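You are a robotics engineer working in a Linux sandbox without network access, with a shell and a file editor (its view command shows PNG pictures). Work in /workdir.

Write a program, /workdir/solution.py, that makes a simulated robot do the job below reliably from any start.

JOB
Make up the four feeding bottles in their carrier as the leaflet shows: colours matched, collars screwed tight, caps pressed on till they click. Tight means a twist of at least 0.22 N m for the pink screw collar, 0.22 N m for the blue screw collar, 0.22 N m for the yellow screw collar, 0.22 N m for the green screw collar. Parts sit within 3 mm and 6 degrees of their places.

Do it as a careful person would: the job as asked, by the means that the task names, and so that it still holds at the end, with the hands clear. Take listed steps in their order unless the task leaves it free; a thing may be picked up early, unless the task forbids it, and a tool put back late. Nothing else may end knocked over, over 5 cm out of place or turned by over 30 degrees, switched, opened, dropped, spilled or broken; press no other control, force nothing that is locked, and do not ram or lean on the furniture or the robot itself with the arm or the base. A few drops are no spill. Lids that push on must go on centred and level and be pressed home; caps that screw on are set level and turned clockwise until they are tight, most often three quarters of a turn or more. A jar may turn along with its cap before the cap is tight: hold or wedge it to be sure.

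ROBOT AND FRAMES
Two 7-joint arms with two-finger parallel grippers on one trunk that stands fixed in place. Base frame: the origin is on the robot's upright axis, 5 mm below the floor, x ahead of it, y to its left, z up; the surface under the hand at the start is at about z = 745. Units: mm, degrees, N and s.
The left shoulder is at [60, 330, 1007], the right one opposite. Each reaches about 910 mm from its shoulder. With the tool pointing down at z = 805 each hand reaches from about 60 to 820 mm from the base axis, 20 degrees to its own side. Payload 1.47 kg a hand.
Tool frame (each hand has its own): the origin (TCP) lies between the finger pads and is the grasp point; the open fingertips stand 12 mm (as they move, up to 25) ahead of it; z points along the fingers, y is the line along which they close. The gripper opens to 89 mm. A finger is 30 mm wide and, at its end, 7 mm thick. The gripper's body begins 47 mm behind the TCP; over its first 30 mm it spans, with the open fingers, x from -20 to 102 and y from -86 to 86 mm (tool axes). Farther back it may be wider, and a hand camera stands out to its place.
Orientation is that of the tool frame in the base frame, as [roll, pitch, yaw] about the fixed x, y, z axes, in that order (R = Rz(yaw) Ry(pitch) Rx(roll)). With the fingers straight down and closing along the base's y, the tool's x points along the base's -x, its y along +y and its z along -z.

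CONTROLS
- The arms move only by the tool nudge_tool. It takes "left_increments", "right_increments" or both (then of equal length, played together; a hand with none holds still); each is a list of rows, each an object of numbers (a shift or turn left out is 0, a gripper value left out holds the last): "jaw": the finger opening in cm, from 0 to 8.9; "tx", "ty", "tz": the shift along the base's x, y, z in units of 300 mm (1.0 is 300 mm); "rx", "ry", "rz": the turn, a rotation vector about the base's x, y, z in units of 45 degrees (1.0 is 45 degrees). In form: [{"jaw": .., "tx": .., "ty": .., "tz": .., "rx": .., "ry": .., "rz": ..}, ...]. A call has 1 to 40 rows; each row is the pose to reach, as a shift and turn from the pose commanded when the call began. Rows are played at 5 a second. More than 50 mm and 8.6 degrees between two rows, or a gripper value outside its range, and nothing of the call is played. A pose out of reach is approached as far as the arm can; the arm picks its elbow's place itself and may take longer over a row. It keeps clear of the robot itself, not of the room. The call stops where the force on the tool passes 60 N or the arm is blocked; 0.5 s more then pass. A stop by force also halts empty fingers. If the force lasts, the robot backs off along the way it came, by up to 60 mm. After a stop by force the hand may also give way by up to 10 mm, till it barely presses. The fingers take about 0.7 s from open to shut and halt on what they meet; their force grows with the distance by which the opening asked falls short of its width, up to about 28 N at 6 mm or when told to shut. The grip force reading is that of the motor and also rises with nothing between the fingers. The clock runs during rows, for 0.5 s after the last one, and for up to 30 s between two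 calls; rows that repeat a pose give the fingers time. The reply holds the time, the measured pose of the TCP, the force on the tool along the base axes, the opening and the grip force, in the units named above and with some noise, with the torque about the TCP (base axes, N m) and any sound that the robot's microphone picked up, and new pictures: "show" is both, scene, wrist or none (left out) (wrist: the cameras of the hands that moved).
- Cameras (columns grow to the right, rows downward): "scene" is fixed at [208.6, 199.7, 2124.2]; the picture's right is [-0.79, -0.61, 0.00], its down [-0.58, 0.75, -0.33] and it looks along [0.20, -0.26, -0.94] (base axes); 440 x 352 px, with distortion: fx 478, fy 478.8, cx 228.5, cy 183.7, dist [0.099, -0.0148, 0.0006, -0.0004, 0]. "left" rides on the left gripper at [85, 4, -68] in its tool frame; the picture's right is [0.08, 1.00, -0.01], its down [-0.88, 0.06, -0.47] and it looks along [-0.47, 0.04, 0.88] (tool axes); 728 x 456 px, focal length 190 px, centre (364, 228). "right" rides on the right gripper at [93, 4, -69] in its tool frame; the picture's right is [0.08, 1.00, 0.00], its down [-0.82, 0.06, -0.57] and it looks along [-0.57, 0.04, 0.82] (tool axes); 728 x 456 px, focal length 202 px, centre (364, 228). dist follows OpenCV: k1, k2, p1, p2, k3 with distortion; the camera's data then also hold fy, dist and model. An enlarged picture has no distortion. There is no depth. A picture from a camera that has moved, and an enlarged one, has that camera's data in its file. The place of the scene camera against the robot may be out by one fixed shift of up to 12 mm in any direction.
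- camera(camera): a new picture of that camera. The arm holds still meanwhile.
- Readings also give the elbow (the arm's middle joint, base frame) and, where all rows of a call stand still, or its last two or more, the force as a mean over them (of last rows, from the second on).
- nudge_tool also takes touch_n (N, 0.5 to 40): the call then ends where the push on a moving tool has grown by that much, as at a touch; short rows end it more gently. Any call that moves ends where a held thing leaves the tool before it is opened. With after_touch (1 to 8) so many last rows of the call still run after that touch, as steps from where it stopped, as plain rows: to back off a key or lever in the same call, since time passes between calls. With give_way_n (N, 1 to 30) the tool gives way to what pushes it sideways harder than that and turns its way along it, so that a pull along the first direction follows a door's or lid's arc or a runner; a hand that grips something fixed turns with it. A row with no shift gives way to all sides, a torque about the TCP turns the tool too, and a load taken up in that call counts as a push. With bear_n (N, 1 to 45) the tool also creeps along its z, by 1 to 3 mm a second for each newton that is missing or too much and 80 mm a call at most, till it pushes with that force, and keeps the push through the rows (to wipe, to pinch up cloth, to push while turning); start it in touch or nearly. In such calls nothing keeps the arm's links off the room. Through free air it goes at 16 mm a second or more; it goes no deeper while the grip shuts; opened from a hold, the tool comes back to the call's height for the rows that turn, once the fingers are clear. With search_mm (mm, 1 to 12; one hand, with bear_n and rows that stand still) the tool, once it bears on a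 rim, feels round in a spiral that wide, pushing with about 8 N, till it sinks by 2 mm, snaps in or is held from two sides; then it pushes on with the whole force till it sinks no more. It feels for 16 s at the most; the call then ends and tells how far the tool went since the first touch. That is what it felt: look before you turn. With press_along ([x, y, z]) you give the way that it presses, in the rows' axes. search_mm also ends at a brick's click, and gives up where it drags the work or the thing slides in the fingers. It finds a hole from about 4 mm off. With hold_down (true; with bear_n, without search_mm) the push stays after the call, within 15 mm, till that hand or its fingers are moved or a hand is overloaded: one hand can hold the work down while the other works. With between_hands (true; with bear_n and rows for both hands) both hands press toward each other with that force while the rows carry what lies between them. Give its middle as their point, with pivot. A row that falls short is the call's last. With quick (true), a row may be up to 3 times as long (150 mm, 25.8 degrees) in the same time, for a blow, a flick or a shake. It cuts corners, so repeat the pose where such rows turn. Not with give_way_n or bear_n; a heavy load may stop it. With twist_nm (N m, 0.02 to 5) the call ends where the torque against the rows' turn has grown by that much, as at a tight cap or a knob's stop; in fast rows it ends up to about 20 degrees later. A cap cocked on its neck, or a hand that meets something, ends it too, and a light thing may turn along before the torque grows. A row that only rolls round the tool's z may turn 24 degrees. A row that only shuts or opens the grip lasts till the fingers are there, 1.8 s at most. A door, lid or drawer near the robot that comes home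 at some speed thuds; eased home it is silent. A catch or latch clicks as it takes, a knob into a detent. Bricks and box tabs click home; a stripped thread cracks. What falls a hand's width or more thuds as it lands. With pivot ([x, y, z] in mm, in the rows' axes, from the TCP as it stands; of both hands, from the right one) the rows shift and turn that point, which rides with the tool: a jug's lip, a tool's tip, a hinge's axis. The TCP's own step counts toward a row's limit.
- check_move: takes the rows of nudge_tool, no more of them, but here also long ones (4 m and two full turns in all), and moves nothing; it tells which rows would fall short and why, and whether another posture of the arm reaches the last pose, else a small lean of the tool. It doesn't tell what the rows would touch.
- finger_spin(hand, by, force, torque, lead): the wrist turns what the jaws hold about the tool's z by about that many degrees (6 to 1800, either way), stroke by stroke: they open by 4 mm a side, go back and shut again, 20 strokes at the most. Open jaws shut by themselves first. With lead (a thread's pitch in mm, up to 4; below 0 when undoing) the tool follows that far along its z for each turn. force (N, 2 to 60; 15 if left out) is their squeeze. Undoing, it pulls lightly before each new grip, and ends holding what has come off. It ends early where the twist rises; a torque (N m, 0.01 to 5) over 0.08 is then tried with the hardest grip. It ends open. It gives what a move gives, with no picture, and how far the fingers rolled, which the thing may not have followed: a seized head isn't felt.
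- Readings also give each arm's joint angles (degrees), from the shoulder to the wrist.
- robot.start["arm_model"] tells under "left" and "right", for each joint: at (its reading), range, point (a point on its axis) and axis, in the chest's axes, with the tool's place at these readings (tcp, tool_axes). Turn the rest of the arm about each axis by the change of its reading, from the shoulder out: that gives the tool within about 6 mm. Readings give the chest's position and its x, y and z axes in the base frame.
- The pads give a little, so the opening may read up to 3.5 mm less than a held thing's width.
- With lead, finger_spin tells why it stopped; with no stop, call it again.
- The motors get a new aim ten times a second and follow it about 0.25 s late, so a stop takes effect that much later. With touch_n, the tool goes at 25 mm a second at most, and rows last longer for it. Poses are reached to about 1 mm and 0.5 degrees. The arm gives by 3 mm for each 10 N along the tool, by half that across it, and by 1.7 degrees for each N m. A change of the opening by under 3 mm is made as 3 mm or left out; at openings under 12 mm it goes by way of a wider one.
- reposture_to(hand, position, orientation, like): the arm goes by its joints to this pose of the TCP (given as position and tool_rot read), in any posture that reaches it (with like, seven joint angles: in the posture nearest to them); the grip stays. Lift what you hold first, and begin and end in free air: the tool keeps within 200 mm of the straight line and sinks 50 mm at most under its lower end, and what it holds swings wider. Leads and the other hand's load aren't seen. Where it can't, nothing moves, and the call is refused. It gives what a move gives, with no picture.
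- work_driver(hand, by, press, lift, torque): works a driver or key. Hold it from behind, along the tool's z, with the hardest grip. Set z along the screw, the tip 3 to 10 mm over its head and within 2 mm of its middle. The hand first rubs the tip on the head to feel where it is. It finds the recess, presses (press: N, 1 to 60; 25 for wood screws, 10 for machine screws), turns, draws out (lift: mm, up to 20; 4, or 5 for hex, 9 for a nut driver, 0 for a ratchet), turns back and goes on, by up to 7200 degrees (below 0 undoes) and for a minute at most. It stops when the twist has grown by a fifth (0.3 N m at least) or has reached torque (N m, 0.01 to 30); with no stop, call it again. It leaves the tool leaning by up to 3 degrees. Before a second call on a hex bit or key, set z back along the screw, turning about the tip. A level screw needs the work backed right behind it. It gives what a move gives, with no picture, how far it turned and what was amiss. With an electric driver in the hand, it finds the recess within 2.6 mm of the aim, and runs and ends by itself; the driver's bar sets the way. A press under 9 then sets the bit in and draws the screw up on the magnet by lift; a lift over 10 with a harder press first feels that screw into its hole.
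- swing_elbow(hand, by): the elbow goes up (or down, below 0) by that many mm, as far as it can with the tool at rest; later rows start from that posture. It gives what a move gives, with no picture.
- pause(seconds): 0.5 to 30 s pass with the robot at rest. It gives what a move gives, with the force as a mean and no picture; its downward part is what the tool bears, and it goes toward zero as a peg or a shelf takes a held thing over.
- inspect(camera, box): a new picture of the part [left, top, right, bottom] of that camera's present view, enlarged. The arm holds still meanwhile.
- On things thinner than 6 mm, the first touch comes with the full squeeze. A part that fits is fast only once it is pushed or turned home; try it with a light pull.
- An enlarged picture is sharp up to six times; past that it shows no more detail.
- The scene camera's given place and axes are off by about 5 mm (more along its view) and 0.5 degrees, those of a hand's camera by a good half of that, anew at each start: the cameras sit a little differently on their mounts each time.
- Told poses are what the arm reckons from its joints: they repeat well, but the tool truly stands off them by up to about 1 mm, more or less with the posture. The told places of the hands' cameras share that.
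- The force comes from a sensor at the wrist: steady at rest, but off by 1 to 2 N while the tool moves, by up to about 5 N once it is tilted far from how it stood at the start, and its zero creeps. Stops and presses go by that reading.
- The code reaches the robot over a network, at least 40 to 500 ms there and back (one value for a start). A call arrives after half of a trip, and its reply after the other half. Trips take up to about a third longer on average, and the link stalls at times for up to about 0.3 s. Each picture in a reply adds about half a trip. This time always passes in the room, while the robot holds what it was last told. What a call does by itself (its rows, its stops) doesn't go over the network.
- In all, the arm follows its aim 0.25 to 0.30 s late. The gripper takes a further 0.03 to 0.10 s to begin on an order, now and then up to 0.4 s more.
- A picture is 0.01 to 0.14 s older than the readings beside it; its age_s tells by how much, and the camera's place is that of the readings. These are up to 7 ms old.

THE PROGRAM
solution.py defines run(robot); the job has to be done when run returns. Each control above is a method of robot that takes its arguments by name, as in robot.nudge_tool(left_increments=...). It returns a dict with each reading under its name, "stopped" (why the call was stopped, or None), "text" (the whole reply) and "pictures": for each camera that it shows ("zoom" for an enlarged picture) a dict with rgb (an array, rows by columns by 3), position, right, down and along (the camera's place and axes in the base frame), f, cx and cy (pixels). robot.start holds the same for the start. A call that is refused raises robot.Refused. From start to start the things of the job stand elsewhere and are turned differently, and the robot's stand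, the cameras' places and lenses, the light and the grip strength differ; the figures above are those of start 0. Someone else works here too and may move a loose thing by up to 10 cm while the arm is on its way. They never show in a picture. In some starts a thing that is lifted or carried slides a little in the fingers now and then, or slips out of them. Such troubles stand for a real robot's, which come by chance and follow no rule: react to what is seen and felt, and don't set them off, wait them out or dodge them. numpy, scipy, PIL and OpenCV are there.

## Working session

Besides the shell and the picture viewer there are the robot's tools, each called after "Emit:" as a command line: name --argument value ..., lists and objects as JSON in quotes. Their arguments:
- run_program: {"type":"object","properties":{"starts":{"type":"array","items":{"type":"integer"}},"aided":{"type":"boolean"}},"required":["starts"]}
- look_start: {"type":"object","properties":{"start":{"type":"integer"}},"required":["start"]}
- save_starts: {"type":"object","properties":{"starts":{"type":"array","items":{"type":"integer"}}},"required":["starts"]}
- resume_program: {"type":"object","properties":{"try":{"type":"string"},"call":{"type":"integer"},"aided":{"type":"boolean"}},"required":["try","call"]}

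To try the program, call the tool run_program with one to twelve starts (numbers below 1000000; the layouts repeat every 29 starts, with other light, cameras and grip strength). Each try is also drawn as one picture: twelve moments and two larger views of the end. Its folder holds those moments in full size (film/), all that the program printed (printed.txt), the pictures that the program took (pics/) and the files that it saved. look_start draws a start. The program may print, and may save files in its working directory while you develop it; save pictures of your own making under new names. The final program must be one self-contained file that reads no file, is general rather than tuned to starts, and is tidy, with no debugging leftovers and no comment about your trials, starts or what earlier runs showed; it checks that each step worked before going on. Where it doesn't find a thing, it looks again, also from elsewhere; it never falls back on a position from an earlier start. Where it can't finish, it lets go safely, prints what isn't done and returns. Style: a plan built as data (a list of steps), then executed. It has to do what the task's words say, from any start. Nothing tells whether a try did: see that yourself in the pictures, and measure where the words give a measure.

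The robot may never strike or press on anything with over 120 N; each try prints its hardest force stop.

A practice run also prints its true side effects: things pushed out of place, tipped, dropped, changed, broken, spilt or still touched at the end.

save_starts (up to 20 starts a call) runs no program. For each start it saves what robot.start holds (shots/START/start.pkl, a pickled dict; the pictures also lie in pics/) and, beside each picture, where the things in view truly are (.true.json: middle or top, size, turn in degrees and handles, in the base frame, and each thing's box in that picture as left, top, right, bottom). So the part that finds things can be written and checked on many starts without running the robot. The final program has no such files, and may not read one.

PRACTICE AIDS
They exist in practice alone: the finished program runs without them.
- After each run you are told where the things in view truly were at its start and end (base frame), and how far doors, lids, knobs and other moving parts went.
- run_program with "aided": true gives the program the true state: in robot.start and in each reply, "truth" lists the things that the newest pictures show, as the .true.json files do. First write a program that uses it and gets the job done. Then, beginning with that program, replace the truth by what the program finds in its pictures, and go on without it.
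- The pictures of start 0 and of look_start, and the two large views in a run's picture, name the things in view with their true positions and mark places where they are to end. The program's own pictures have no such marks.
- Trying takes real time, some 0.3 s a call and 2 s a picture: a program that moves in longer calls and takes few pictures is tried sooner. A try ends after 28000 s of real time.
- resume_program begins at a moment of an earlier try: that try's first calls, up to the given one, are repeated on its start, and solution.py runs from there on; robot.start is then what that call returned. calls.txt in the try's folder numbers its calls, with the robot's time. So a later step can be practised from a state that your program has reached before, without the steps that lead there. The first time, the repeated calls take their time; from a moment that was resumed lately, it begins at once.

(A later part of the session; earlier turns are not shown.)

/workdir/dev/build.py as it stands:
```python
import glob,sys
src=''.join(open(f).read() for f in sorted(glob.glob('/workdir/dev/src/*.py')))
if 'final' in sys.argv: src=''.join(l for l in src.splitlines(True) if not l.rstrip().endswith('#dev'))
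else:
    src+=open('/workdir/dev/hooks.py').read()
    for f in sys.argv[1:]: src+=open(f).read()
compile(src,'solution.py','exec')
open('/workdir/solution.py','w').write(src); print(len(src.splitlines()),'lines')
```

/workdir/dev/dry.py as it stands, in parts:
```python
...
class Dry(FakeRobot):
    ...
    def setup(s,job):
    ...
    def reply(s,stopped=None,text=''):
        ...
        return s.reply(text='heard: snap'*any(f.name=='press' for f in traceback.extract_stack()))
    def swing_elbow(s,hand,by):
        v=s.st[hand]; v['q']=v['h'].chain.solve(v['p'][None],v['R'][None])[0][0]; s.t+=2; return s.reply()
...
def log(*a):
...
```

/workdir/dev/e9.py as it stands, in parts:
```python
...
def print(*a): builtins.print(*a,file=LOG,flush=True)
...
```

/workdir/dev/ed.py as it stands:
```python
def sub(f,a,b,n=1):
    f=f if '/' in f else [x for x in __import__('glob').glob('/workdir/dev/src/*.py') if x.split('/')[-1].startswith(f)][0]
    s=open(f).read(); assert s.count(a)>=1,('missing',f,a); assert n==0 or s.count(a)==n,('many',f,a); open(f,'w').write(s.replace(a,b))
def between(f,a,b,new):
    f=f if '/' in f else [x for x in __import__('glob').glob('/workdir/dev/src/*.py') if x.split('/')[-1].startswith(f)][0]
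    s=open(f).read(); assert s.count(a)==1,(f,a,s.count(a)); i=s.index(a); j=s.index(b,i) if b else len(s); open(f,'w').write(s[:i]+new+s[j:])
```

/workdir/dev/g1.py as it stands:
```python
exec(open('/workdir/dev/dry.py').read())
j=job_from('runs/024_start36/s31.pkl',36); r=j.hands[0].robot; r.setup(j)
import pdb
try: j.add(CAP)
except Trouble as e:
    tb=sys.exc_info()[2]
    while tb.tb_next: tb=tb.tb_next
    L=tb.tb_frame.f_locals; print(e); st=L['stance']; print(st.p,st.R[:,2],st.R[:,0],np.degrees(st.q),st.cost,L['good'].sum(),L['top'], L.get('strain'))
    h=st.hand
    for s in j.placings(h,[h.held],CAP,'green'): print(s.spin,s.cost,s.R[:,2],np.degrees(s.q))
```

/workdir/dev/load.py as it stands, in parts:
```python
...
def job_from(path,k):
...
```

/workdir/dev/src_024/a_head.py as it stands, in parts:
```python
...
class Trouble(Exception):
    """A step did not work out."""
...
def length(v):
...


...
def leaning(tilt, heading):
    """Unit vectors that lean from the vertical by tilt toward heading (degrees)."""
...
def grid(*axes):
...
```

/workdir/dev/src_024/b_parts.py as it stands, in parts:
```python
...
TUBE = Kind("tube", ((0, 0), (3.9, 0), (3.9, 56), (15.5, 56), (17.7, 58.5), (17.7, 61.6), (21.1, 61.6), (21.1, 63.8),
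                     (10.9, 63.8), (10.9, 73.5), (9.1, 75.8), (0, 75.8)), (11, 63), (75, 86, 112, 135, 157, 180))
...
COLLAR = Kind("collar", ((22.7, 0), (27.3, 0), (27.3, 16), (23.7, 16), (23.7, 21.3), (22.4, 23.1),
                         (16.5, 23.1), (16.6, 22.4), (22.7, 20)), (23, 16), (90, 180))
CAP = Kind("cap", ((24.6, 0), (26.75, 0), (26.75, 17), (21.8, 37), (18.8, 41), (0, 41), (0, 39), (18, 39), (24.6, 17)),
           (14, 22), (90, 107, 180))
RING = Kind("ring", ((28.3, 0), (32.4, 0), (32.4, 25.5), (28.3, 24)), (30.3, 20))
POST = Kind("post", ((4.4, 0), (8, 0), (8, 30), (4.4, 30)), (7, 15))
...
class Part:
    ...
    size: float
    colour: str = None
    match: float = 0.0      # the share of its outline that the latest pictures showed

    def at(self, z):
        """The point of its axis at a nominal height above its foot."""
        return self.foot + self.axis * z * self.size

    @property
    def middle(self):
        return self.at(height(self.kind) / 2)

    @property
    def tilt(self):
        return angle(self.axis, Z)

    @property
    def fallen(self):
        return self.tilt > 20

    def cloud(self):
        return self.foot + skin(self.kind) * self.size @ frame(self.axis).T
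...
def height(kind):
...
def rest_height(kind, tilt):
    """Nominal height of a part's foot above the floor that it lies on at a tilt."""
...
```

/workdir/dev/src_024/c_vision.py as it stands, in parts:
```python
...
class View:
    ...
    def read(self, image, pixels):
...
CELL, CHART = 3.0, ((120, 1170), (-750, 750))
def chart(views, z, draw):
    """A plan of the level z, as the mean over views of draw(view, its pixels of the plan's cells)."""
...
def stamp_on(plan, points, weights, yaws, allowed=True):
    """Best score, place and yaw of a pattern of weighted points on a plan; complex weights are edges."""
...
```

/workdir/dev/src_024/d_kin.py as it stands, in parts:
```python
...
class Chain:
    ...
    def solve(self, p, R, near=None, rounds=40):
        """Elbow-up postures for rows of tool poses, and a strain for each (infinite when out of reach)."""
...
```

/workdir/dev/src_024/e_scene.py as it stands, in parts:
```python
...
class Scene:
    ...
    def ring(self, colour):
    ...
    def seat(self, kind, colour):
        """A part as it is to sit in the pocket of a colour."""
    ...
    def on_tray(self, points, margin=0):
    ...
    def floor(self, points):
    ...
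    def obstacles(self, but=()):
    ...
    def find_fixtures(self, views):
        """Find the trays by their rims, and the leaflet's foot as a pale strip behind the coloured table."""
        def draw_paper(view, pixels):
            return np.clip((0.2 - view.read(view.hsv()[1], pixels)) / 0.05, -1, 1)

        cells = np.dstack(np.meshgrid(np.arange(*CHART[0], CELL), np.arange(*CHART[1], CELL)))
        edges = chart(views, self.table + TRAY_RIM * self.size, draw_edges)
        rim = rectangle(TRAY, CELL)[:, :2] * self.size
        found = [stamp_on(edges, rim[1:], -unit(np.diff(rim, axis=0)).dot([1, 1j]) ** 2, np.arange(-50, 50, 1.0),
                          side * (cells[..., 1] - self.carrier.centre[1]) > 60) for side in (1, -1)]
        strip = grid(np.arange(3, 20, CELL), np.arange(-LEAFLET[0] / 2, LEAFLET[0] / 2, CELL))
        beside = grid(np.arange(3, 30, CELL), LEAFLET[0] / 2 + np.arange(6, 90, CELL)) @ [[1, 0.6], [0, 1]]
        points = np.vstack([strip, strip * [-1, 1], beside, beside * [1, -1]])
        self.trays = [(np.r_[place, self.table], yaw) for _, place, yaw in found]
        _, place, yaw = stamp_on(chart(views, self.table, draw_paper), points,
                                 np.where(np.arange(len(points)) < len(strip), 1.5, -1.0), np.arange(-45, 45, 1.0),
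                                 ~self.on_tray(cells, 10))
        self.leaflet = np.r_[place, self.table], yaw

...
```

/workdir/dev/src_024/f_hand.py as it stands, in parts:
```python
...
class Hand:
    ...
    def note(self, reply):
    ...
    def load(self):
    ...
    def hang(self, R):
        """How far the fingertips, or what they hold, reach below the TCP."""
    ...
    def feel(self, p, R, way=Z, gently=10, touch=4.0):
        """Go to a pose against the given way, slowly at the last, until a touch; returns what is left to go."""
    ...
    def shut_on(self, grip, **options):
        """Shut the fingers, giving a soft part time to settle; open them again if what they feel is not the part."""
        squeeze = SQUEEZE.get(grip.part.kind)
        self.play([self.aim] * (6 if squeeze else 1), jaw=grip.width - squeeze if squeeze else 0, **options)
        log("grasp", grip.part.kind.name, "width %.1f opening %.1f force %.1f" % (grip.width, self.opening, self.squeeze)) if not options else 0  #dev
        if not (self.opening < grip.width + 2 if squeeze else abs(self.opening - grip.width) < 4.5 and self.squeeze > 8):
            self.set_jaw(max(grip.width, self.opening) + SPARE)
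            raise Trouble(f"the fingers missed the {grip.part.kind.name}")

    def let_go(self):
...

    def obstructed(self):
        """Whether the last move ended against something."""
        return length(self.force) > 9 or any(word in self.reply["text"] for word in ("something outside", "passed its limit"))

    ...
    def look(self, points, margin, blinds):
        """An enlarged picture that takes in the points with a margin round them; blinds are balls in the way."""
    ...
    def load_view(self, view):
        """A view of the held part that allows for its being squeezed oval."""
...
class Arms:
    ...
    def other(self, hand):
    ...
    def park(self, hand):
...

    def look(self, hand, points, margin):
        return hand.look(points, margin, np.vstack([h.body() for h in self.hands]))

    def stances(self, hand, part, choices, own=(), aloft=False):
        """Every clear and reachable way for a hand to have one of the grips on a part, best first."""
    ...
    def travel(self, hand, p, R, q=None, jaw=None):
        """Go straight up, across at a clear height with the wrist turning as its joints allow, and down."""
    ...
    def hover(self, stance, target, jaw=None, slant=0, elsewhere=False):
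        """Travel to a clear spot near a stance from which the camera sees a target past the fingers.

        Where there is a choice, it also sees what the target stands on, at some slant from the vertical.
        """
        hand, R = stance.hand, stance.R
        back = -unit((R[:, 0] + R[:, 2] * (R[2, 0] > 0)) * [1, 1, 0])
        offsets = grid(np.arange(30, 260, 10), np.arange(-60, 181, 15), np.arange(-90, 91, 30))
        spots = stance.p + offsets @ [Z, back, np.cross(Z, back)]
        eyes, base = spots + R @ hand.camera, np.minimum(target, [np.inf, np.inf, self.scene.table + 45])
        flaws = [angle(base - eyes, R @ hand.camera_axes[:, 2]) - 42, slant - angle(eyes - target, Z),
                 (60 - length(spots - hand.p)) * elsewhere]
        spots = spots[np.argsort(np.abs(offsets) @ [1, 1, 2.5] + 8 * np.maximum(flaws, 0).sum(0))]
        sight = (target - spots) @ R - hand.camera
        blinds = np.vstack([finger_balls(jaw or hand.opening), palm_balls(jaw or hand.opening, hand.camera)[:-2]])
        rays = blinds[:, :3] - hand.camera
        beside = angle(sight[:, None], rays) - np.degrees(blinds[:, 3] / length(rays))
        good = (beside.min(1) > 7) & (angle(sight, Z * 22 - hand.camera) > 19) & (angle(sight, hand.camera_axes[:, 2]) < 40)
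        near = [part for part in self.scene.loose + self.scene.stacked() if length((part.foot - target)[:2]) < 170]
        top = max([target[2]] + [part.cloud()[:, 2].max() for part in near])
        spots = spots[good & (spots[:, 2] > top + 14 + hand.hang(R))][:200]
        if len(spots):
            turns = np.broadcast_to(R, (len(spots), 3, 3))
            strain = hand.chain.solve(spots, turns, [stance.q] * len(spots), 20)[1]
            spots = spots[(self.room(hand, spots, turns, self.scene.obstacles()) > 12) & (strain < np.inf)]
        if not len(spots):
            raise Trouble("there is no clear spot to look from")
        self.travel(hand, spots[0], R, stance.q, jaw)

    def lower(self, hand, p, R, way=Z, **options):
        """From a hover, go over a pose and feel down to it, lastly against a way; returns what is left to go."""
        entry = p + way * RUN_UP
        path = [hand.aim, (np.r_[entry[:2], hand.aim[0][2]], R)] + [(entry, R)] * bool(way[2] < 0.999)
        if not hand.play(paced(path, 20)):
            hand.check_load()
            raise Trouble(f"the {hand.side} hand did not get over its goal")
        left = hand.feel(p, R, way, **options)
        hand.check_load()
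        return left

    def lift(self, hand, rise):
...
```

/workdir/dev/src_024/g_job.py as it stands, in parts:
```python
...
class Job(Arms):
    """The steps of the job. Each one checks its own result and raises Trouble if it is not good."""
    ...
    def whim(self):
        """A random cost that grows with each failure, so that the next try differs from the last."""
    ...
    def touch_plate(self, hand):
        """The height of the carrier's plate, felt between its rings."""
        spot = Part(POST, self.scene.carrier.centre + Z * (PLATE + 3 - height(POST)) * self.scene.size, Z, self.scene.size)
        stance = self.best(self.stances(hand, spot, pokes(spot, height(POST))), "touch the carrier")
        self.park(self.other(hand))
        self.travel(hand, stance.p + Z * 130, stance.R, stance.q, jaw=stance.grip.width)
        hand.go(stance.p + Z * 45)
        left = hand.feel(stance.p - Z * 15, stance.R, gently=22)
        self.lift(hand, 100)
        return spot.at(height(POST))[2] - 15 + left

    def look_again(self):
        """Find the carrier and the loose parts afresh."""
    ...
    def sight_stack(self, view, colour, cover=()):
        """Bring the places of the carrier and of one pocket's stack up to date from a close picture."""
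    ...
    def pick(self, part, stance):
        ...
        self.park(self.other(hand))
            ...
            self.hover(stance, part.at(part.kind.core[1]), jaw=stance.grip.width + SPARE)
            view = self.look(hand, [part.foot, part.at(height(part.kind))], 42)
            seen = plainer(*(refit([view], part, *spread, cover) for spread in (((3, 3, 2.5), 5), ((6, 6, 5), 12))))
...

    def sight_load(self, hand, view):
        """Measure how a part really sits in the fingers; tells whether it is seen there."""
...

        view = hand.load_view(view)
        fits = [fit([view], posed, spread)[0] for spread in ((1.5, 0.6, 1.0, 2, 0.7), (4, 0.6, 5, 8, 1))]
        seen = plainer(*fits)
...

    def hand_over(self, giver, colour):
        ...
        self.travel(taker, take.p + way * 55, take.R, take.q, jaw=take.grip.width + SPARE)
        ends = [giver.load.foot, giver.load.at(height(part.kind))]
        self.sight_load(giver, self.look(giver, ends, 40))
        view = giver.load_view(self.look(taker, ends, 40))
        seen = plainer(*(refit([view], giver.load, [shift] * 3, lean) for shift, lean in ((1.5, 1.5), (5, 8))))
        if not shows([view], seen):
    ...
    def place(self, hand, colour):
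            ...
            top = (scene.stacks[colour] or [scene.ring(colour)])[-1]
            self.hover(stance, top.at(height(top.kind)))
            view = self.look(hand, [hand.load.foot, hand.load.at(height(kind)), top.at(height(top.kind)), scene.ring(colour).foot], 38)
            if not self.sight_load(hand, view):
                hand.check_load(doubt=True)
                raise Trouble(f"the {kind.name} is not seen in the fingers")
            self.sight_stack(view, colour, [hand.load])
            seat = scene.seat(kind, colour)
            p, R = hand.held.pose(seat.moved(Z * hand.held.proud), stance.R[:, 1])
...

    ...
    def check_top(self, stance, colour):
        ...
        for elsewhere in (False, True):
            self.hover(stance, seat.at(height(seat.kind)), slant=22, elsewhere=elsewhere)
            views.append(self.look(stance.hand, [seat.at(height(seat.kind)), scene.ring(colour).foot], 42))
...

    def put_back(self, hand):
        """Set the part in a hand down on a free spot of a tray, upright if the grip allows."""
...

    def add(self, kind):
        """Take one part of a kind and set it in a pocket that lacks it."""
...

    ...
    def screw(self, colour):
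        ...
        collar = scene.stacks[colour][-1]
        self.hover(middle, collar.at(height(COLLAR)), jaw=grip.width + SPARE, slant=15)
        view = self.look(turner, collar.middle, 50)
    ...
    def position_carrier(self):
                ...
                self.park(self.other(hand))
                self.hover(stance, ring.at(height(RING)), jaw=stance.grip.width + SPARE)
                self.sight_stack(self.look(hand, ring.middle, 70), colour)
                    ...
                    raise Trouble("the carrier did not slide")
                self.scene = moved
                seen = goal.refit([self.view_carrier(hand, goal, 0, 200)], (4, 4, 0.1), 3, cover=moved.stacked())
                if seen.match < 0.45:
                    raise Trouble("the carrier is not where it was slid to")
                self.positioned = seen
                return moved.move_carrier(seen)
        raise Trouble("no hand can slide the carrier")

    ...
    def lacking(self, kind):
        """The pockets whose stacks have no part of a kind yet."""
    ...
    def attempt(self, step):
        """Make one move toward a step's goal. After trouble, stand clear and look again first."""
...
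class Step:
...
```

```bash
cd /workdir; grep -h "TROUBLE" runs/0{17,18,19,20,23,24}_*/log.txt 2>/dev/null | cut -d' ' -f2- | sed 's/^ *[0-9.]* *//' | sort | uniq -c | sort -rn | head -30
cat > /tmp/e.py <<'E'
exec(open('dev/ed.py').read())
sub('f','''        if not (self.opening < grip.width + 2 if squeeze else abs(self.opening - grip.width) < 4.5 and self.squeeze > 8):
''','''        wider = self.opening - grip.width
        if not (wider < 2 and self.squeeze > 0.5 if squeeze else abs(wider) < 4.5 and self.squeeze > 8):
''')
sub('f','''    def obstructed(self):''','''    def come_to_rest(self):
        for _ in range(6):
            before = self.p
            self.note(self.robot.pause(seconds=0.5))
            if length(self.p - before) < 0.35:
                return
            log("   unsteady", self.side, self.p - before)  #dev

    def obstructed(self):''')
sub('f','''    def look(self, hand, points, margin):
''','''    def look(self, hand, points, margin):
        hand.come_to_rest()
''')
between('f','''        spots = spots[good & (spots[:, 2] > top + 14''','''    def lower(''','''        spots, around = spots[good & (spots[:, 2] > top + 14 + hand.hang(R))], self.scene.obstacles()
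        for some in (spots[first:first + 200] for first in range(0, len(spots), 200)):
            turns = np.broadcast_to(R, (len(some), 3, 3))
            strain = hand.chain.solve(some, turns, [stance.q] * len(some), 20)[1]
            for spot in some[(self.room(hand, some, turns, around) > 12) & (strain < np.inf)][:1]:
                return self.travel(hand, spot, R, stance.q, jaw)
        raise Trouble("there is no clear spot to look from")

''')
sub('g','''            view = self.look(hand, [hand.load.foot, hand.load.at(height(kind)), top.at(height(top.kind)), scene.ring(colour).foot], 38)
            if not self.sight_load(hand, view):
''','''            if not self.sight_load(hand):
''')
sub('g','''            self.sight_stack(view, colour, [hand.load])
''','''            self.sight_stack(self.look(hand, [top.head, scene.ring(colour).foot], 62), colour, [hand.load])
''')
sub('g','''    def sight_load(self, hand, view):''','''    def sight_load(self, hand):''')
sub('g','''        view = hand.load_view(view)
''','''        view = hand.load_view(self.look(hand, [hand.load.foot, hand.load.head], 40))
''')
sub('g','''        ends = [giver.load.foot, giver.load.at(height(part.kind))]
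        self.sight_load(giver, self.look(giver, ends, 40))
        view = giver.load_view(self.look(taker, ends, 40))
''','''        self.sight_load(giver)
        view = giver.load_view(self.look(taker, [giver.load.foot, giver.load.head], 40))
''')
sub('b','''    @property
    def tilt(self):''','''    @property
    def head(self):
        return self.at(height(self.kind))

    @property
    def tilt(self):''')
sub('g','top.at(height(top.kind))','top.head',0)
sub('g','seat.at(height(seat.kind))','seat.head',0)
sub('g','part.at(height(part.kind))','part.head',0)
sub('g','collar.at(height(COLLAR))','collar.head',0)
sub('g','ring.at(height(RING))','ring.head',0)
sub('g','spot.at(height(POST))','spot.head',0)
between('g','''                self.scene = moved
''','''        raise Trouble("no hand can slide''','''                self.scene = moved
                self.look_again()
                self.positioned = goal
                return
''')
between('g','''    def put_back(''','''    def add(self''','''    def free_spots(self, hand):
        """Some roomy spots on the trays, well apart, the handiest first."""
        spots = grid(np.arange(*CHART[0], 15), np.arange(*CHART[1], 15), [0])
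        spots = spots[self.scene.on_tray(spots, -40)]
        spots[:, 2] = self.scene.floor(spots)
        room = np.minimum(self.scene.obstacles().query(spots + Z * 25)[0], 60)
        costs, found = length(spots - hand.chain.points[0] - X * 450) / 20 - room + [10 * self.whim() for _ in spots], []
        for _ in range(10):
            found.append(spots[costs.argmin()])
            costs[length(spots - found[-1]) < 35] = np.inf
        return found

    def put_back(self, hand):
        """Set the part in a hand down on a free spot of a tray, upright if the grip allows."""
        scene, kind, around = self.scene, hand.held.part.kind, self.scene.obstacles()
        leans = [*product((0, *kind.tilts)[kind is TUBE:], (180, 90, 270, 0)), *product([hand.load.tilt], range(0, 360, 45))]
        for (tilt, heading), spot in product(leans, self.free_spots(hand)):
            axis = leaning(tilt, heading)
            foot = spot + (Z * rest_height(kind, tilt) - axis * [1, 1, 0] * height(kind) / 2) * scene.size
            part = replace(hand.load, foot=foot, axis=axis)
            for stance in self.stances(hand, part, [hand.held])[:1] if around.query(part.cloud())[0].min() > 6 else ():
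                self.park(self.other(hand))
                self.travel(hand, stance.p + Z * 130, stance.R, stance.q)
                hand.feel(stance.p - Z * 3, stance.R)
                hand.let_go()
                scene.loose.append(part)
                return self.lift(hand, 70)
        raise Trouble(f"there is no room to set the {kind.name} down")

''')
E
python3 /tmp/e.py; cat >> dev/dry.py <<'E'
E
python3 - <<'E'
s=open('/workdir/dev/dry.py').read()
s=s.replace("    def swing_elbow(s,hand,by):","    def pause(s,seconds): s.t+=1; return s.reply()\n    def swing_elbow(s,hand,by):")
open('/workdir/dev/dry.py','w').write(s)
E
python3 dev/build.py; python3 dev/g1.py; cat dev/dry.sh
```

```text
      8 TROUBLE screw on the collars the hand met something beside the green bottle
      7 TROUBLE put on the teats the teat is not seen in the fingers
      6 TROUBLE put on the teats the teat slipped out of the left hand
      6 TROUBLE put on the teats the fingers missed the teat
      6 TROUBLE put in the vent tubes no tube was found that a hand can take
      5 TROUBLE put in the vent tubes the tube needs another grip
      4 TROUBLE screw on the collars the right hand was held up on its way
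      4 TROUBLE screw on the collars row 1 steps farther than a row can; nothing moved
      4 TROUBLE screw on the collars no collar was found that a hand can take
      4 TROUBLE put in the vent tubes the tube is not where it was seen
      2 TROUBLE stand the bottles in their pockets the green pocket is not as it was left
      1 TROUBLE stand the bottles in their pockets the bottle slipped out of the right hand
      1 TROUBLE put on the teats the teat slipped out of the right hand
      1 TROUBLE put on the teats the teat is not where it was seen
      1 TROUBLE put in the vent tubes the tube is not seen in the fingers
      1 TROUBLE put in the vent tubes the hands met too early
      1 TROUBLE press on the caps there is no room to set the cap down
      1 TROUBLE press on the caps there is no clear spot to look from
      1 TROUBLE press on the caps the cap slipped out of the left hand
      1 TROUBLE have the carrier within reach the carrier is not where it was slid to
      1 TROUBLE find the carrier and the parts the carrier is not where it was seen
1943 lines
   0.0 choice 3.52 [545.15 240.2  746.2 ] 0.00 left 45.00 55.12 30 1.48 green
there is no clear spot to look from
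[530.91 107.27 901.11] [-0.66 -0.24 -0.71] [-0.66 -0.24  0.71] [  10.52   46.2     5.23   65.21   21.34  106.24 -145.59] 1.287645393017376 1136 912.873923331542 [inf inf inf inf inf inf inf inf inf inf inf inf inf inf inf inf inf inf inf inf inf inf inf inf inf inf inf inf inf inf inf inf inf inf inf inf inf inf inf inf inf inf inf inf inf inf inf inf inf
 inf inf inf inf inf inf inf inf inf inf inf inf inf inf inf inf inf inf inf inf inf inf inf inf inf inf inf inf inf inf inf inf inf inf inf inf inf inf inf inf inf inf inf inf inf inf inf inf inf
 inf inf inf inf inf inf inf inf inf inf inf inf inf inf inf inf inf inf inf inf inf inf inf inf inf inf inf inf inf inf inf inf inf inf inf]
20 1.287645393017376 [-0.66 -0.24 -0.71] [  10.52   46.2     5.23   65.21   21.34  106.24 -145.59]
30 2.089726665737538 [-0.61 -0.35 -0.71] [   8.28   40.73    5.08   74.91   25.98   99.04 -140.84]
export OMP_NUM_THREADS=1
timeout 560 python3 dev/dry.py $1 > /tmp/d1.txt 2>&1 & timeout 560 python3 dev/dry.py $2 > /tmp/d2.txt 2>&1; wait
cat /tmp/d1.txt /tmp/d2.txt | awk '!($2=="choice" && $3<2.5) && !($2=="twist" && $4<3.5) && $2!="press"' | cut -c1-170
```

```bash
cd /workdir; cat > dev/g1.py <<'E'
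exec(open('/workdir/dev/dry.py').read())
j=job_from('runs/024_start36/s31.pkl',36); r=j.hands[0].robot; r.setup(j)
st=Step('x',None,Job.add,(CAP,))
while j.lacking(CAP) and len(j.troubles)<4: j.attempt(st)
print(j.lacking(CAP),time.process_time())
E
python3 dev/g1.py; bash dev/dry.sh "8 19 1 23 0" "14 5 17 18 7"
```

```text
   0.0 choice 3.52 [545.15 240.2  746.2 ] 0.00 left 45.00 55.12 30 1.48 green
x: there is no clear spot to look from
  23.3 TROUBLE x there is no clear spot to look from
  45.6 STEP x 1 cpu 2
  45.6 choice 3.01 [555.   375.   745.97] 0.00 left 45.00 55.12 40 0.76 green
x: there is no clear spot to look from
  63.9 TROUBLE x there is no clear spot to look from
  85.0 STEP x 2 cpu 4
  85.0 choice 2.66 [600.   405.   745.97] 0.00 left 45.00 55.12 80 0.60 green
x: there is no clear spot to look from
 100.7 TROUBLE x there is no clear spot to look from
 123.9 STEP x 3 cpu 5
 123.9 choice 3.69 [510.   405.   745.97] 0.00 left 45.00 55.12 50 0.83 green
x: there is no clear spot to look from
 141.8 TROUBLE x there is no clear spot to look from
['green'] 6.333175006
===== 8
 199.7 choice 6.75 [776.61 301.13 741.35] 72.42 left 58.00 8.07 0 0.36 pink
 217.5 handover [ 483.13   20.53 1028.51] [-0.19 -0.06 -0.98] [ 452.55  -37.43 1059.54] [ 0.32  0.69 -0.64] [32.99 15.49 -0.87 86.43  8.78 85.68 89.96] [ 33.01 -21.46  -2
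left 0 sim 934 calls 304 pics 94 cpu 60
===== 19
left 0 sim 907 calls 299 pics 92 cpu 53
===== 1
  31.2 slide Carrier(centre=array([713.65, -65.8 , 741.7 ]), yaw=np.float64(-103.77823133712191), size=np.float64(1.05972248193806), match=0.0) Carrier(centre=array([673.
 496.3 twist pink 3.79 left [-0.   -0.98 -0.17] [723.88  -1.11 830.14] [   5.02   68.74    7.98   59.26   80.85   73.09 -126.28] turner tilt 22.00 6
 575.8 twist blue 4.46 right [ 0.    0.98 -0.17] [ 720.86 -113.51  830.14] [  -6.01   66.17    7.94   63.79   74.82   81.24 -128.65] turner tilt 40.00 6
left 0 sim 946 calls 302 pics 93 cpu 54
===== 23
  30.0 slide Carrier(centre=array([706.84,  92.69, 746.05]), yaw=np.float64(24.49647443515054), size=np.float64(0.9914532836165497), match=0.0) Carrier(centre=array([666.
 475.8 twist green 3.72 right [ 0.    0.98 -0.17] [717.32  34.49 830.08] [   8.25   68.71    7.93   59.33   82.87   70.6  -126.37] turner tilt 32.00 8
 554.2 twist blue 4.12 left [-0.   -1.   -0.05] [707.   143.32 827.62] [ -10.22   68.02    8.42   65.43   77.3    87.8  -132.7 ] turner tilt 32.00 6
left 0 sim 914 calls 300 pics 93 cpu 50
===== 0
left 0 sim 919 calls 300 pics 92 cpu 50
===== 14
 173.4 choice 4.78 [851.17 477.59 827.82] 179.47 left 148.00 8.23 170 0.13 green
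 185.8 handover [ 471.51   20.64 1034.77] [-0.18 -0.97 -0.18] [ 470.    -51.87 1056.76] [ 0.    0.94 -0.34] [  9.01   7.95   0.82 122.49  81.56  83.92  69.01] [ 10.22  -5
 230.5 choice 8.22 [ 715.87 -200.71  755.77] 74.22 right 90.00 20.89 50 1.21 yellow
 243.5 handover [ 451.48   29.7  1064.34] [ 0.91 -0.42 -0.  ] [ 484.72   31.56 1067.1 ] [-0.32 -0.69 -0.64] [ 72.49  14.7   -1.88 115.77 -85.94  94.02  -9.41] [ 13.96   9
 524.4 twist pink 4.07 left [-0.17 -0.97 -0.17] [685.66 158.68 836.01] [ -10.61   68.18    8.04   58.92   65.48   93.53 -128.07] turner tilt 32.00 6
left 0 sim 963 calls 309 pics 96 cpu 64
===== 5
 196.1 choice 6.92 [754.28 481.66 809.41] 135.98 left 82.00 8.05 0 0.51 green
 213.9 handover [ 476.87    9.74 1053.73] [-0.34 -0.49 -0.8 ] [ 470.    -41.17 1071.82] [ 0.    0.77 -0.64] [22.11 12.18  0.02 93.15 35.81 84.96 97.  ] [ 18.37  -8.97  -0
left 0 sim 948 calls 307 pics 94 cpu 60
===== 17
 172.4 choice 4.21 [713.41 363.4  817.29] 157.35 left 180.00 7.98 150 0.20 blue
 184.6 handover [ 470.     17.69 1031.89] [ 0. -1. -0.] [ 470.    -53.16 1031.89] [ 0.  1. -0.] [  9.72   5.52   0.63 132.84  97.71  83.12   1.18] [  4.21   4.7    0.55 1
left 0 sim 943 calls 305 pics 94 cpu 60
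===== 18
left 0 sim 906 calls 303 pics 92 cpu 54
===== 7
 202.7 choice 3.84 [ 642.1  -164.08  756.65] 81.67 left 58.00 43.57 20 0.90 green
left 0 sim 897 calls 296 pics 92 cpu 50
```

```bash
cd /workdir; cat > dev/g1.py <<'E'
exec(open('/workdir/dev/dry.py').read())
for n in (26,27,31,32):
    j=job_from(f'runs/024_start36/s{n}.pkl',36); sc=j.scene
    print(n,[(p.kind.name,p.foot) for p in sc.loose],[(c,s[-1].kind.name,s[-1].foot) for c,s in sc.stacks.items()],sc.trays,sc.leaflet,sep='\n  ')
E
python3 dev/g1.py
```

```text
26
  [('cap', array([ 527.83, -166.03,  745.97])), ('cap', array([ 486.3 , -301.47,  745.97])), ('cap', array([545.  , 240.29, 746.69]))]
  [('pink', 'cap', array([630.05,  16.55, 870.63])), ('blue', 'collar', array([534.17,   9.12, 854.15])), ('green', 'collar', array([526.58, 104.86, 854.15])), ('yellow', 'collar', array([621.96, 111.33, 854.15]))]
  [(array([543.  , 339.  , 741.85]), np.float64(9.0)), (array([ 498.  , -222.  ,  741.85]), np.float64(4.0))]
  (array([738.  , 150.  , 741.85]), np.float64(-1.0))
27
  [('cap', array([ 454.71, -183.06,  746.4 ])), ('cap', array([ 486.55, -301.24,  746.01])), ('cap', array([545.15, 240.2 , 746.2 ]))]
  [('pink', 'cap', array([629.89,  17.32, 870.63])), ('blue', 'collar', array([533.99,  10.07, 854.15])), ('green', 'collar', array([526.59, 105.83, 854.15])), ('yellow', 'collar', array([621.99, 112.11, 854.15]))]
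  [(array([543.  , 339.  , 741.85]), np.float64(9.0)), (array([ 498.  , -222.  ,  741.85]), np.float64(4.0))]
  (array([396.  , 252.  , 741.85]), np.float64(6.0))
31
  [('cap', array([545.15, 240.2 , 746.2 ]))]
  [('pink', 'cap', array([630.01,  17.33, 870.63])), ('blue', 'cap', array([533.92,  10.43, 870.63])), ('green', 'collar', array([526.57, 105.69, 854.15])), ('yellow', 'cap', array([620.49, 112.27, 870.63]))]
  [(array([543.  , 339.  , 741.85]), np.float64(9.0)), (array([ 498.  , -222.  ,  741.85]), np.float64(4.0))]
  (array([396.  , 252.  , 741.85]), np.float64(6.0))
32
  [('cap', array([509.13, 389.19, 746.07]))]
  [('pink', 'cap', array([629.16,  17.27, 870.63])), ('blue', 'cap', array([533.06,  10.48, 870.63])), ('green', 'collar', array([525.82, 105.75, 854.15])), ('yellow', 'cap', array([619.75, 112.22, 870.63]))]
  [(array([543.  , 339.  , 741.85]), np.float64(9.0)), (array([ 498.  , -222.  ,  741.85]), np.float64(4.0))]
  (array([738.  , 150.  , 741.85]), np.float64(-1.0))
```

```bash
cd /workdir; cat > dev/g2.py <<'E'
import glob,pickle,numpy as np,json
np.set_printoptions(precision=0,suppress=True)
for d in sorted(glob.glob('runs/0[12]*_*')):
    seen=[]
    for f in sorted(glob.glob(d+'/s[0-9]*.pkl')):
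        s=pickle.load(open(f,'rb'))
        if 'leaflet' not in s: continue
        t='L %s %d T %s %d %s %d'%(s['leaflet'][0][:2],s['leaflet'][1],s['trays'][0][0][:2],s['trays'][0][1],s['trays'][1][0][:2],s['trays'][1][1])
        if t not in seen: seen.append(t); print(d[5:],int(d.split('start')[1])%29,'C',s['carrier'][0][:2],t)
E
python3 dev/g2.py; ls shots; python3 -c "
import json
print([ (t.get('name'),t['centre']) for t in json.load(open('shots/7/pics/000_scene.true.json'))['things']][-8:])"
```

```text
013_start0 0 C [597. -92.] L [786.  18.] 3 T [585. 189.] 1 [ 537. -381.] -11
013_start0 0 C [597. -92.] L [786.  21.] 2 T [585. 189.] 1 [ 537. -381.] -11
013_start0 0 C [597. -92.] L [786.  18.] 3 T [585. 189.] 0 [ 537. -381.] -11
013_start23 23 C [705.  91.] L [837. 309.] 9 T [612. 414.] 9 [ 708. -195.] 33
013_start23 23 C [705.  91.] L [834. 309.] 9 T [612. 414.] 9 [ 708. -195.] 33
013_start7 7 C [578.  61.] L [738. 153.] -1 T [543. 339.] 9 [ 498. -225.] 4
013_start7 7 C [578.  61.] L [735. 153.] -1 T [543. 339.] 9 [ 498. -225.] 4
013_start7 7 C [578.  61.] L [735. 150.] -1 T [543. 339.] 9 [ 498. -225.] 4
013_start7 7 C [578.  61.] L [396. 252.] 7 T [543. 339.] 9 [ 498. -222.] 4
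014_start0 0 C [597. -92.] L [786.  18.] 3 T [585. 189.] 1 [ 537. -381.] -11
014_start0 0 C [597. -92.] L [786.  21.] 2 T [585. 189.] 1 [ 537. -381.] -11
014_start0 0 C [597. -92.] L [786.  21.] 3 T [585. 189.] 1 [ 537. -381.] -11
014_start0 0 C [590. -78.] L [786.  18.] 2 T [585. 189.] 1 [ 537. -381.] -11
014_start0 0 C [548. -97.] L [786.  21.] 3 T [585. 189.] 1 [ 537. -378.] -11
014_start17 17 C [500.  12.] L [750. 156.] 3 T [549. 273.] -5 [ 507. -246.] -10
014_start17 17 C [500.  13.] L [750. 153.] 3 T [549. 273.] -5 [ 507. -246.] -10
014_start17 17 C [492.  17.] L [750. 159.] 3 T [549. 273.] -5 [ 507. -246.] -10
014_start23 23 C [707.  92.] L [840. 309.] 9 T [615. 414.] 9 [ 711. -195.] 33
014_start23 23 C [670.  95.] L [837. 309.] 9 T [615. 414.] 9 [ 711. -195.] 33
014_start23 23 C [670.  95.] L [840. 306.] 9 T [606. 414.] 9 [ 711. -195.] 33
014_start23 23 C [670.  94.] L [837. 312.] 9 T [615. 414.] 9 [ 711. -195.] 33
015_start14 14 C [635. 103.] L [861. 279.] -7 T [642. 378.] 7 [ 654. -180.] -7
015_start14 14 C [635. 103.] L [858. 270.] -7 T [642. 378.] 7 [ 654. -180.] -7
015_start14 14 C [634. 103.] L [858. 273.] -7 T [642. 378.] 7 [ 654. -180.] -7
015_start14 14 C [634. 103.] L [861. 279.] -7 T [642. 378.] 7 [ 654. -177.] -7
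015_start16 16 C [695. -58.] L [894.  96.] 0 T [660. 246.] -22 [ 591. -339.] -2
015_start16 16 C [694. -57.] L [894.  93.] 0 T [663. 246.] -22 [ 591. -339.] -2
015_start16 16 C [694. -57.] L [894.  96.] 0 T [663. 246.] -21 [ 591. -339.] -2
015_start23 23 C [707.  93.] L [840. 306.] 9 T [615. 414.] 9 [ 711. -195.] 33
015_start23 23 C [671.  96.] L [837. 309.] 9 T [615. 414.] 9 [ 711. -195.] 33
015_start23 23 C [671.  96.] L [837. 312.] 9 T [615. 414.] 9 [ 711. -195.] 33
015_start5 5 C [493. 118.] L [735. 342.] 3 T [495. 423.] -1 [ 534. -147.] 3
015_start5 5 C [493. 119.] L [735. 339.] 3 T [495. 426.] -1 [ 534. -147.] 3
015_start5 5 C [493. 118.] L [735. 342.] 3 T [495. 426.] -1 [ 534. -147.] 3
015_start5 5 C [492. 118.] L [732. 342.] 3 T [495. 423.] -1 [ 534. -147.] 3
015_start5 5 C [493. 118.] L [732. 342.] 3 T [495. 426.] -1 [ 534. -147.] 3
015_start8 8 C [609.   0.] L [807. 180.] -9 T [591. 333.] -16 [ 537. -282.] 4
015_start8 8 C [610.  -0.] L [810. 189.] -9 T [591. 333.] -16 [ 537. -279.] 4
019_start29 0 C [597. -92.] L [783.  21.] 2 T [585. 189.] 0 [ 537. -381.] -11
019_start34 5 C [493. 118.] L [732. 342.] 3 T [492. 423.] -1 [ 534. -147.] 3
019_start34 5 C [491. 117.] L [732. 339.] 3 T [495. 423.] -1 [ 534. -147.] 4
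019_start34 5 C [492. 117.] L [732. 342.] 3 T [495. 423.] -1 [ 534. -147.] 4
019_start34 5 C [492. 118.] L [732. 339.] 3 T [495. 423.] -1 [ 534. -147.] 3
019_start37 8 C [609.  -1.] L [807. 183.] -9 T [591. 330.] -16 [ 537. -282.] 4
019_start43 14 C [635. 103.] L [858. 270.] -7 T [642. 378.] 7 [ 654. -180.] -7
019_start43 14 C [635. 103.] L [861. 279.] -7 T [642. 378.] 7 [ 654. -180.] -7
019_start52 23 C [708.  93.] L [840. 309.] 9 T [615. 417.] 9 [ 711. -195.] 33
019_start52 23 C [670.  85.] L [840. 306.] 9 T [615. 417.] 9 [ 711. -195.] 33
019_start52 23 C [671.  82.] L [840. 309.] 9 T [615. 414.] 9 [ 711. -195.] 33
019_start57 28 C [650.  79.] L [900. 192.] 9 T [648. 339.] -13 [ 678. -237.] -11
019_start57 28 C [650.  79.] L [897. 198.] 9 T [648. 339.] -13 [ 678. -237.] -11
019_start57 28 C [650.  79.] L [900. 195.] 9 T [648. 339.] -13 [ 678. -237.] -11
020_start32 3 C [555.  88.] L [705. 246.] -3 T [486. 390.] -5 [ 492. -186.] -3
020_start32 3 C [555.  88.] L [705. 243.] -3 T [486. 393.] -5 [ 492. -186.] -3
020_start32 3 C [554.  88.] L [705. 243.] -3 T [486. 390.] -5 [ 492. -186.] -3
020_start33 4 C [598. -51.] L [744.  66.] 2 T [543. 246.] -5 [ 522. -348.] 3
020_start33 4 C [598. -50.] L [744.  69.] 2 T [543. 246.] -5 [ 522. -348.] 3
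020_start33 4 C [598. -50.] L [744.  69.] 2 T [543. 246.] -5 [ 522. -351.] 3
020_start34 5 C [493. 119.] L [732. 342.] 3 T [495. 423.] -1 [ 534. -147.] 3
020_start34 5 C [492. 117.] L [732. 339.] 3 T [495. 423.] -1 [ 534. -147.] 4
020_start34 5 C [492. 118.] L [732. 342.] 3 T [495. 423.] -1 [ 534. -147.] 4
020_start34 5 C [492. 118.] L [732. 339.] 3 T [495. 423.] -1 [ 534. -147.] 3
020_start34 5 C [492. 117.] L [732. 339.] 3 T [495. 423.] -1 [ 537. -147.] 4
020_start34 5 C [492. 117.] L [732. 342.] 3 T [495. 423.] -1 [ 537. -147.] 4
020_start35 6 C [536.  56.] L [780. 261.] -8 T [531. 318.] 4 [ 552. -213.] 12
020_start52 23 C [708.  93.] L [840. 309.] 9 T [615. 417.] 9 [ 711. -195.] 33
020_start57 28 C [650.  79.] L [900. 192.] 9 T [648. 339.] -13 [ 678. -237.] -11
023_start31 2 C [528.  11.] L [726. 105.] 0 T [543. 309.] -3 [ 420. -261.] -7
023_start31 2 C [527.  11.] L [726. 105.] 0 T [543. 309.] -3 [ 423. -261.] -6
023_start32 3 C [556.  88.] L [705. 243.] -3 T [486. 390.] -5 [ 492. -186.] -3
023_start32 3 C [504.  73.] L [705. 240.] -3 T [486. 393.] -5 [ 492. -186.] -3
023_start34 5 C [493. 118.] L [732. 342.] 3 T [495. 423.] -1 [ 534. -147.] 3
023_start34 5 C [492. 117.] L [732. 339.] 3 T [495. 423.] -1 [ 534. -147.] 3
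023_start38 9 C [567. 150.] L [780. 276.] 7 T [567. 414.] 0 [ 591. -132.] 5
023_start38 9 C [568. 150.] L [780. 273.] 7 T [567. 414.] 0 [ 591. -132.] 5
023_start39 10 C [509. -66.] L [693.  42.] 1 T [495. 225.] -6 [ 438. -315.] -1
023_start40 11 C [527. -42.] L [777.  75.] -2 T [543. 267.] 6 [ 513. -330.] -2
024_start30 1 C [713. -66.] L [900.   9.] -3 T [702. 219.] -11 [ 630. -339.] -14
024_start30 1 C [663. -41.] L [900.   9.] -3 T [702. 219.] -11 [ 630. -342.] -14
024_start30 1 C [663. -42.] L [900.   9.] -3 T [702. 219.] -11 [ 627. -339.] -14
024_start36 7 C [578.  61.] L [738. 150.] -1 T [543. 339.] 9 [ 498. -222.] 4
024_start36 7 C [578.  61.] L [396. 252.] 6 T [543. 339.] 9 [ 498. -222.] 4
024_start41 12 C [496.  41.] L [699. 225.] -17 T [468. 315.] -9 [ 477. -234.] -1
024_start42 13 C [466. -15.] L [714. 174.] -13 T [438. 300.] -1 [ 450. -291.] -8
024_start44 15 C [582.  39.] L [822. 225.] -13 T [615. 327.] 5 [ 582. -264.] -8
024_start44 15 C [582.  39.] L [822. 222.] -13 T [618. 327.] 5 [ 582. -264.] -8
024_start46 17 C [501.  13.] L [750. 159.] 3 T [549. 273.] -5 [ 507. -246.] -9
024_start47 18 C [441. 109.] L [657. 279.] 23 T [393. 420.] 21 [ 444. -180.] 18
024_start48 19 C [608.  61.] L [888. 135.] -1 T [687. 333.] -5 [ 642. -243.] 3
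0
1
10
11
12
13
14
15
16
17
18
19
2
20
21
22
23
24
25
26
27
28
3
4
5
6
7
8
9
[('vent tube', [607.0, -148.0, 763.0]), ('latex teat', [476.0, -228.0, 765.0]), ('green feeding bottle', [620.0, -291.0, 802.0]), ('vent tube', [556.0, -258.0, 784.0]), ('latex teat', [394.0, -297.0, 765.0]), ('pink screw collar', [448.0, -140.0, 757.0]), ('teat cap', [573.0, 373.0, 766.0]), ('blue screw collar', [506.0, 415.0, 757.0])]
```

```bash
cd /workdir; cat > /tmp/e.py <<'E'
exec(open('dev/ed.py').read())
sub('e','''        _, place, yaw = stamp_on(chart(views, self.table, draw_paper), points,
                                 np.where(np.arange(len(points)) < len(strip), 1.5, -1.0), np.arange(-45, 45, 1.0),
                                 ~self.on_tray(cells, 10))
''','''        behind = (cells[..., 0] > np.mean([place[0] for place, _ in self.trays]) + 50) & ~self.on_tray(cells, 10)
        weights = np.where(np.arange(len(points)) < len(strip), 1.5, -1.0)
        _, place, yaw = stamp_on(chart(views, self.table, draw_paper), points, weights, np.arange(-45, 45, 1.0), behind)
''')
sub('e','''"""Find the trays by their rims, and the leaflet's foot as a pale strip behind the coloured table."""''','''"""Find the trays by their rims, and behind them the leaflet's foot as a pale strip on the coloured table."""''')
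E
python3 /tmp/e.py; python3 dev/build.py
```

```text
1943 lines
```

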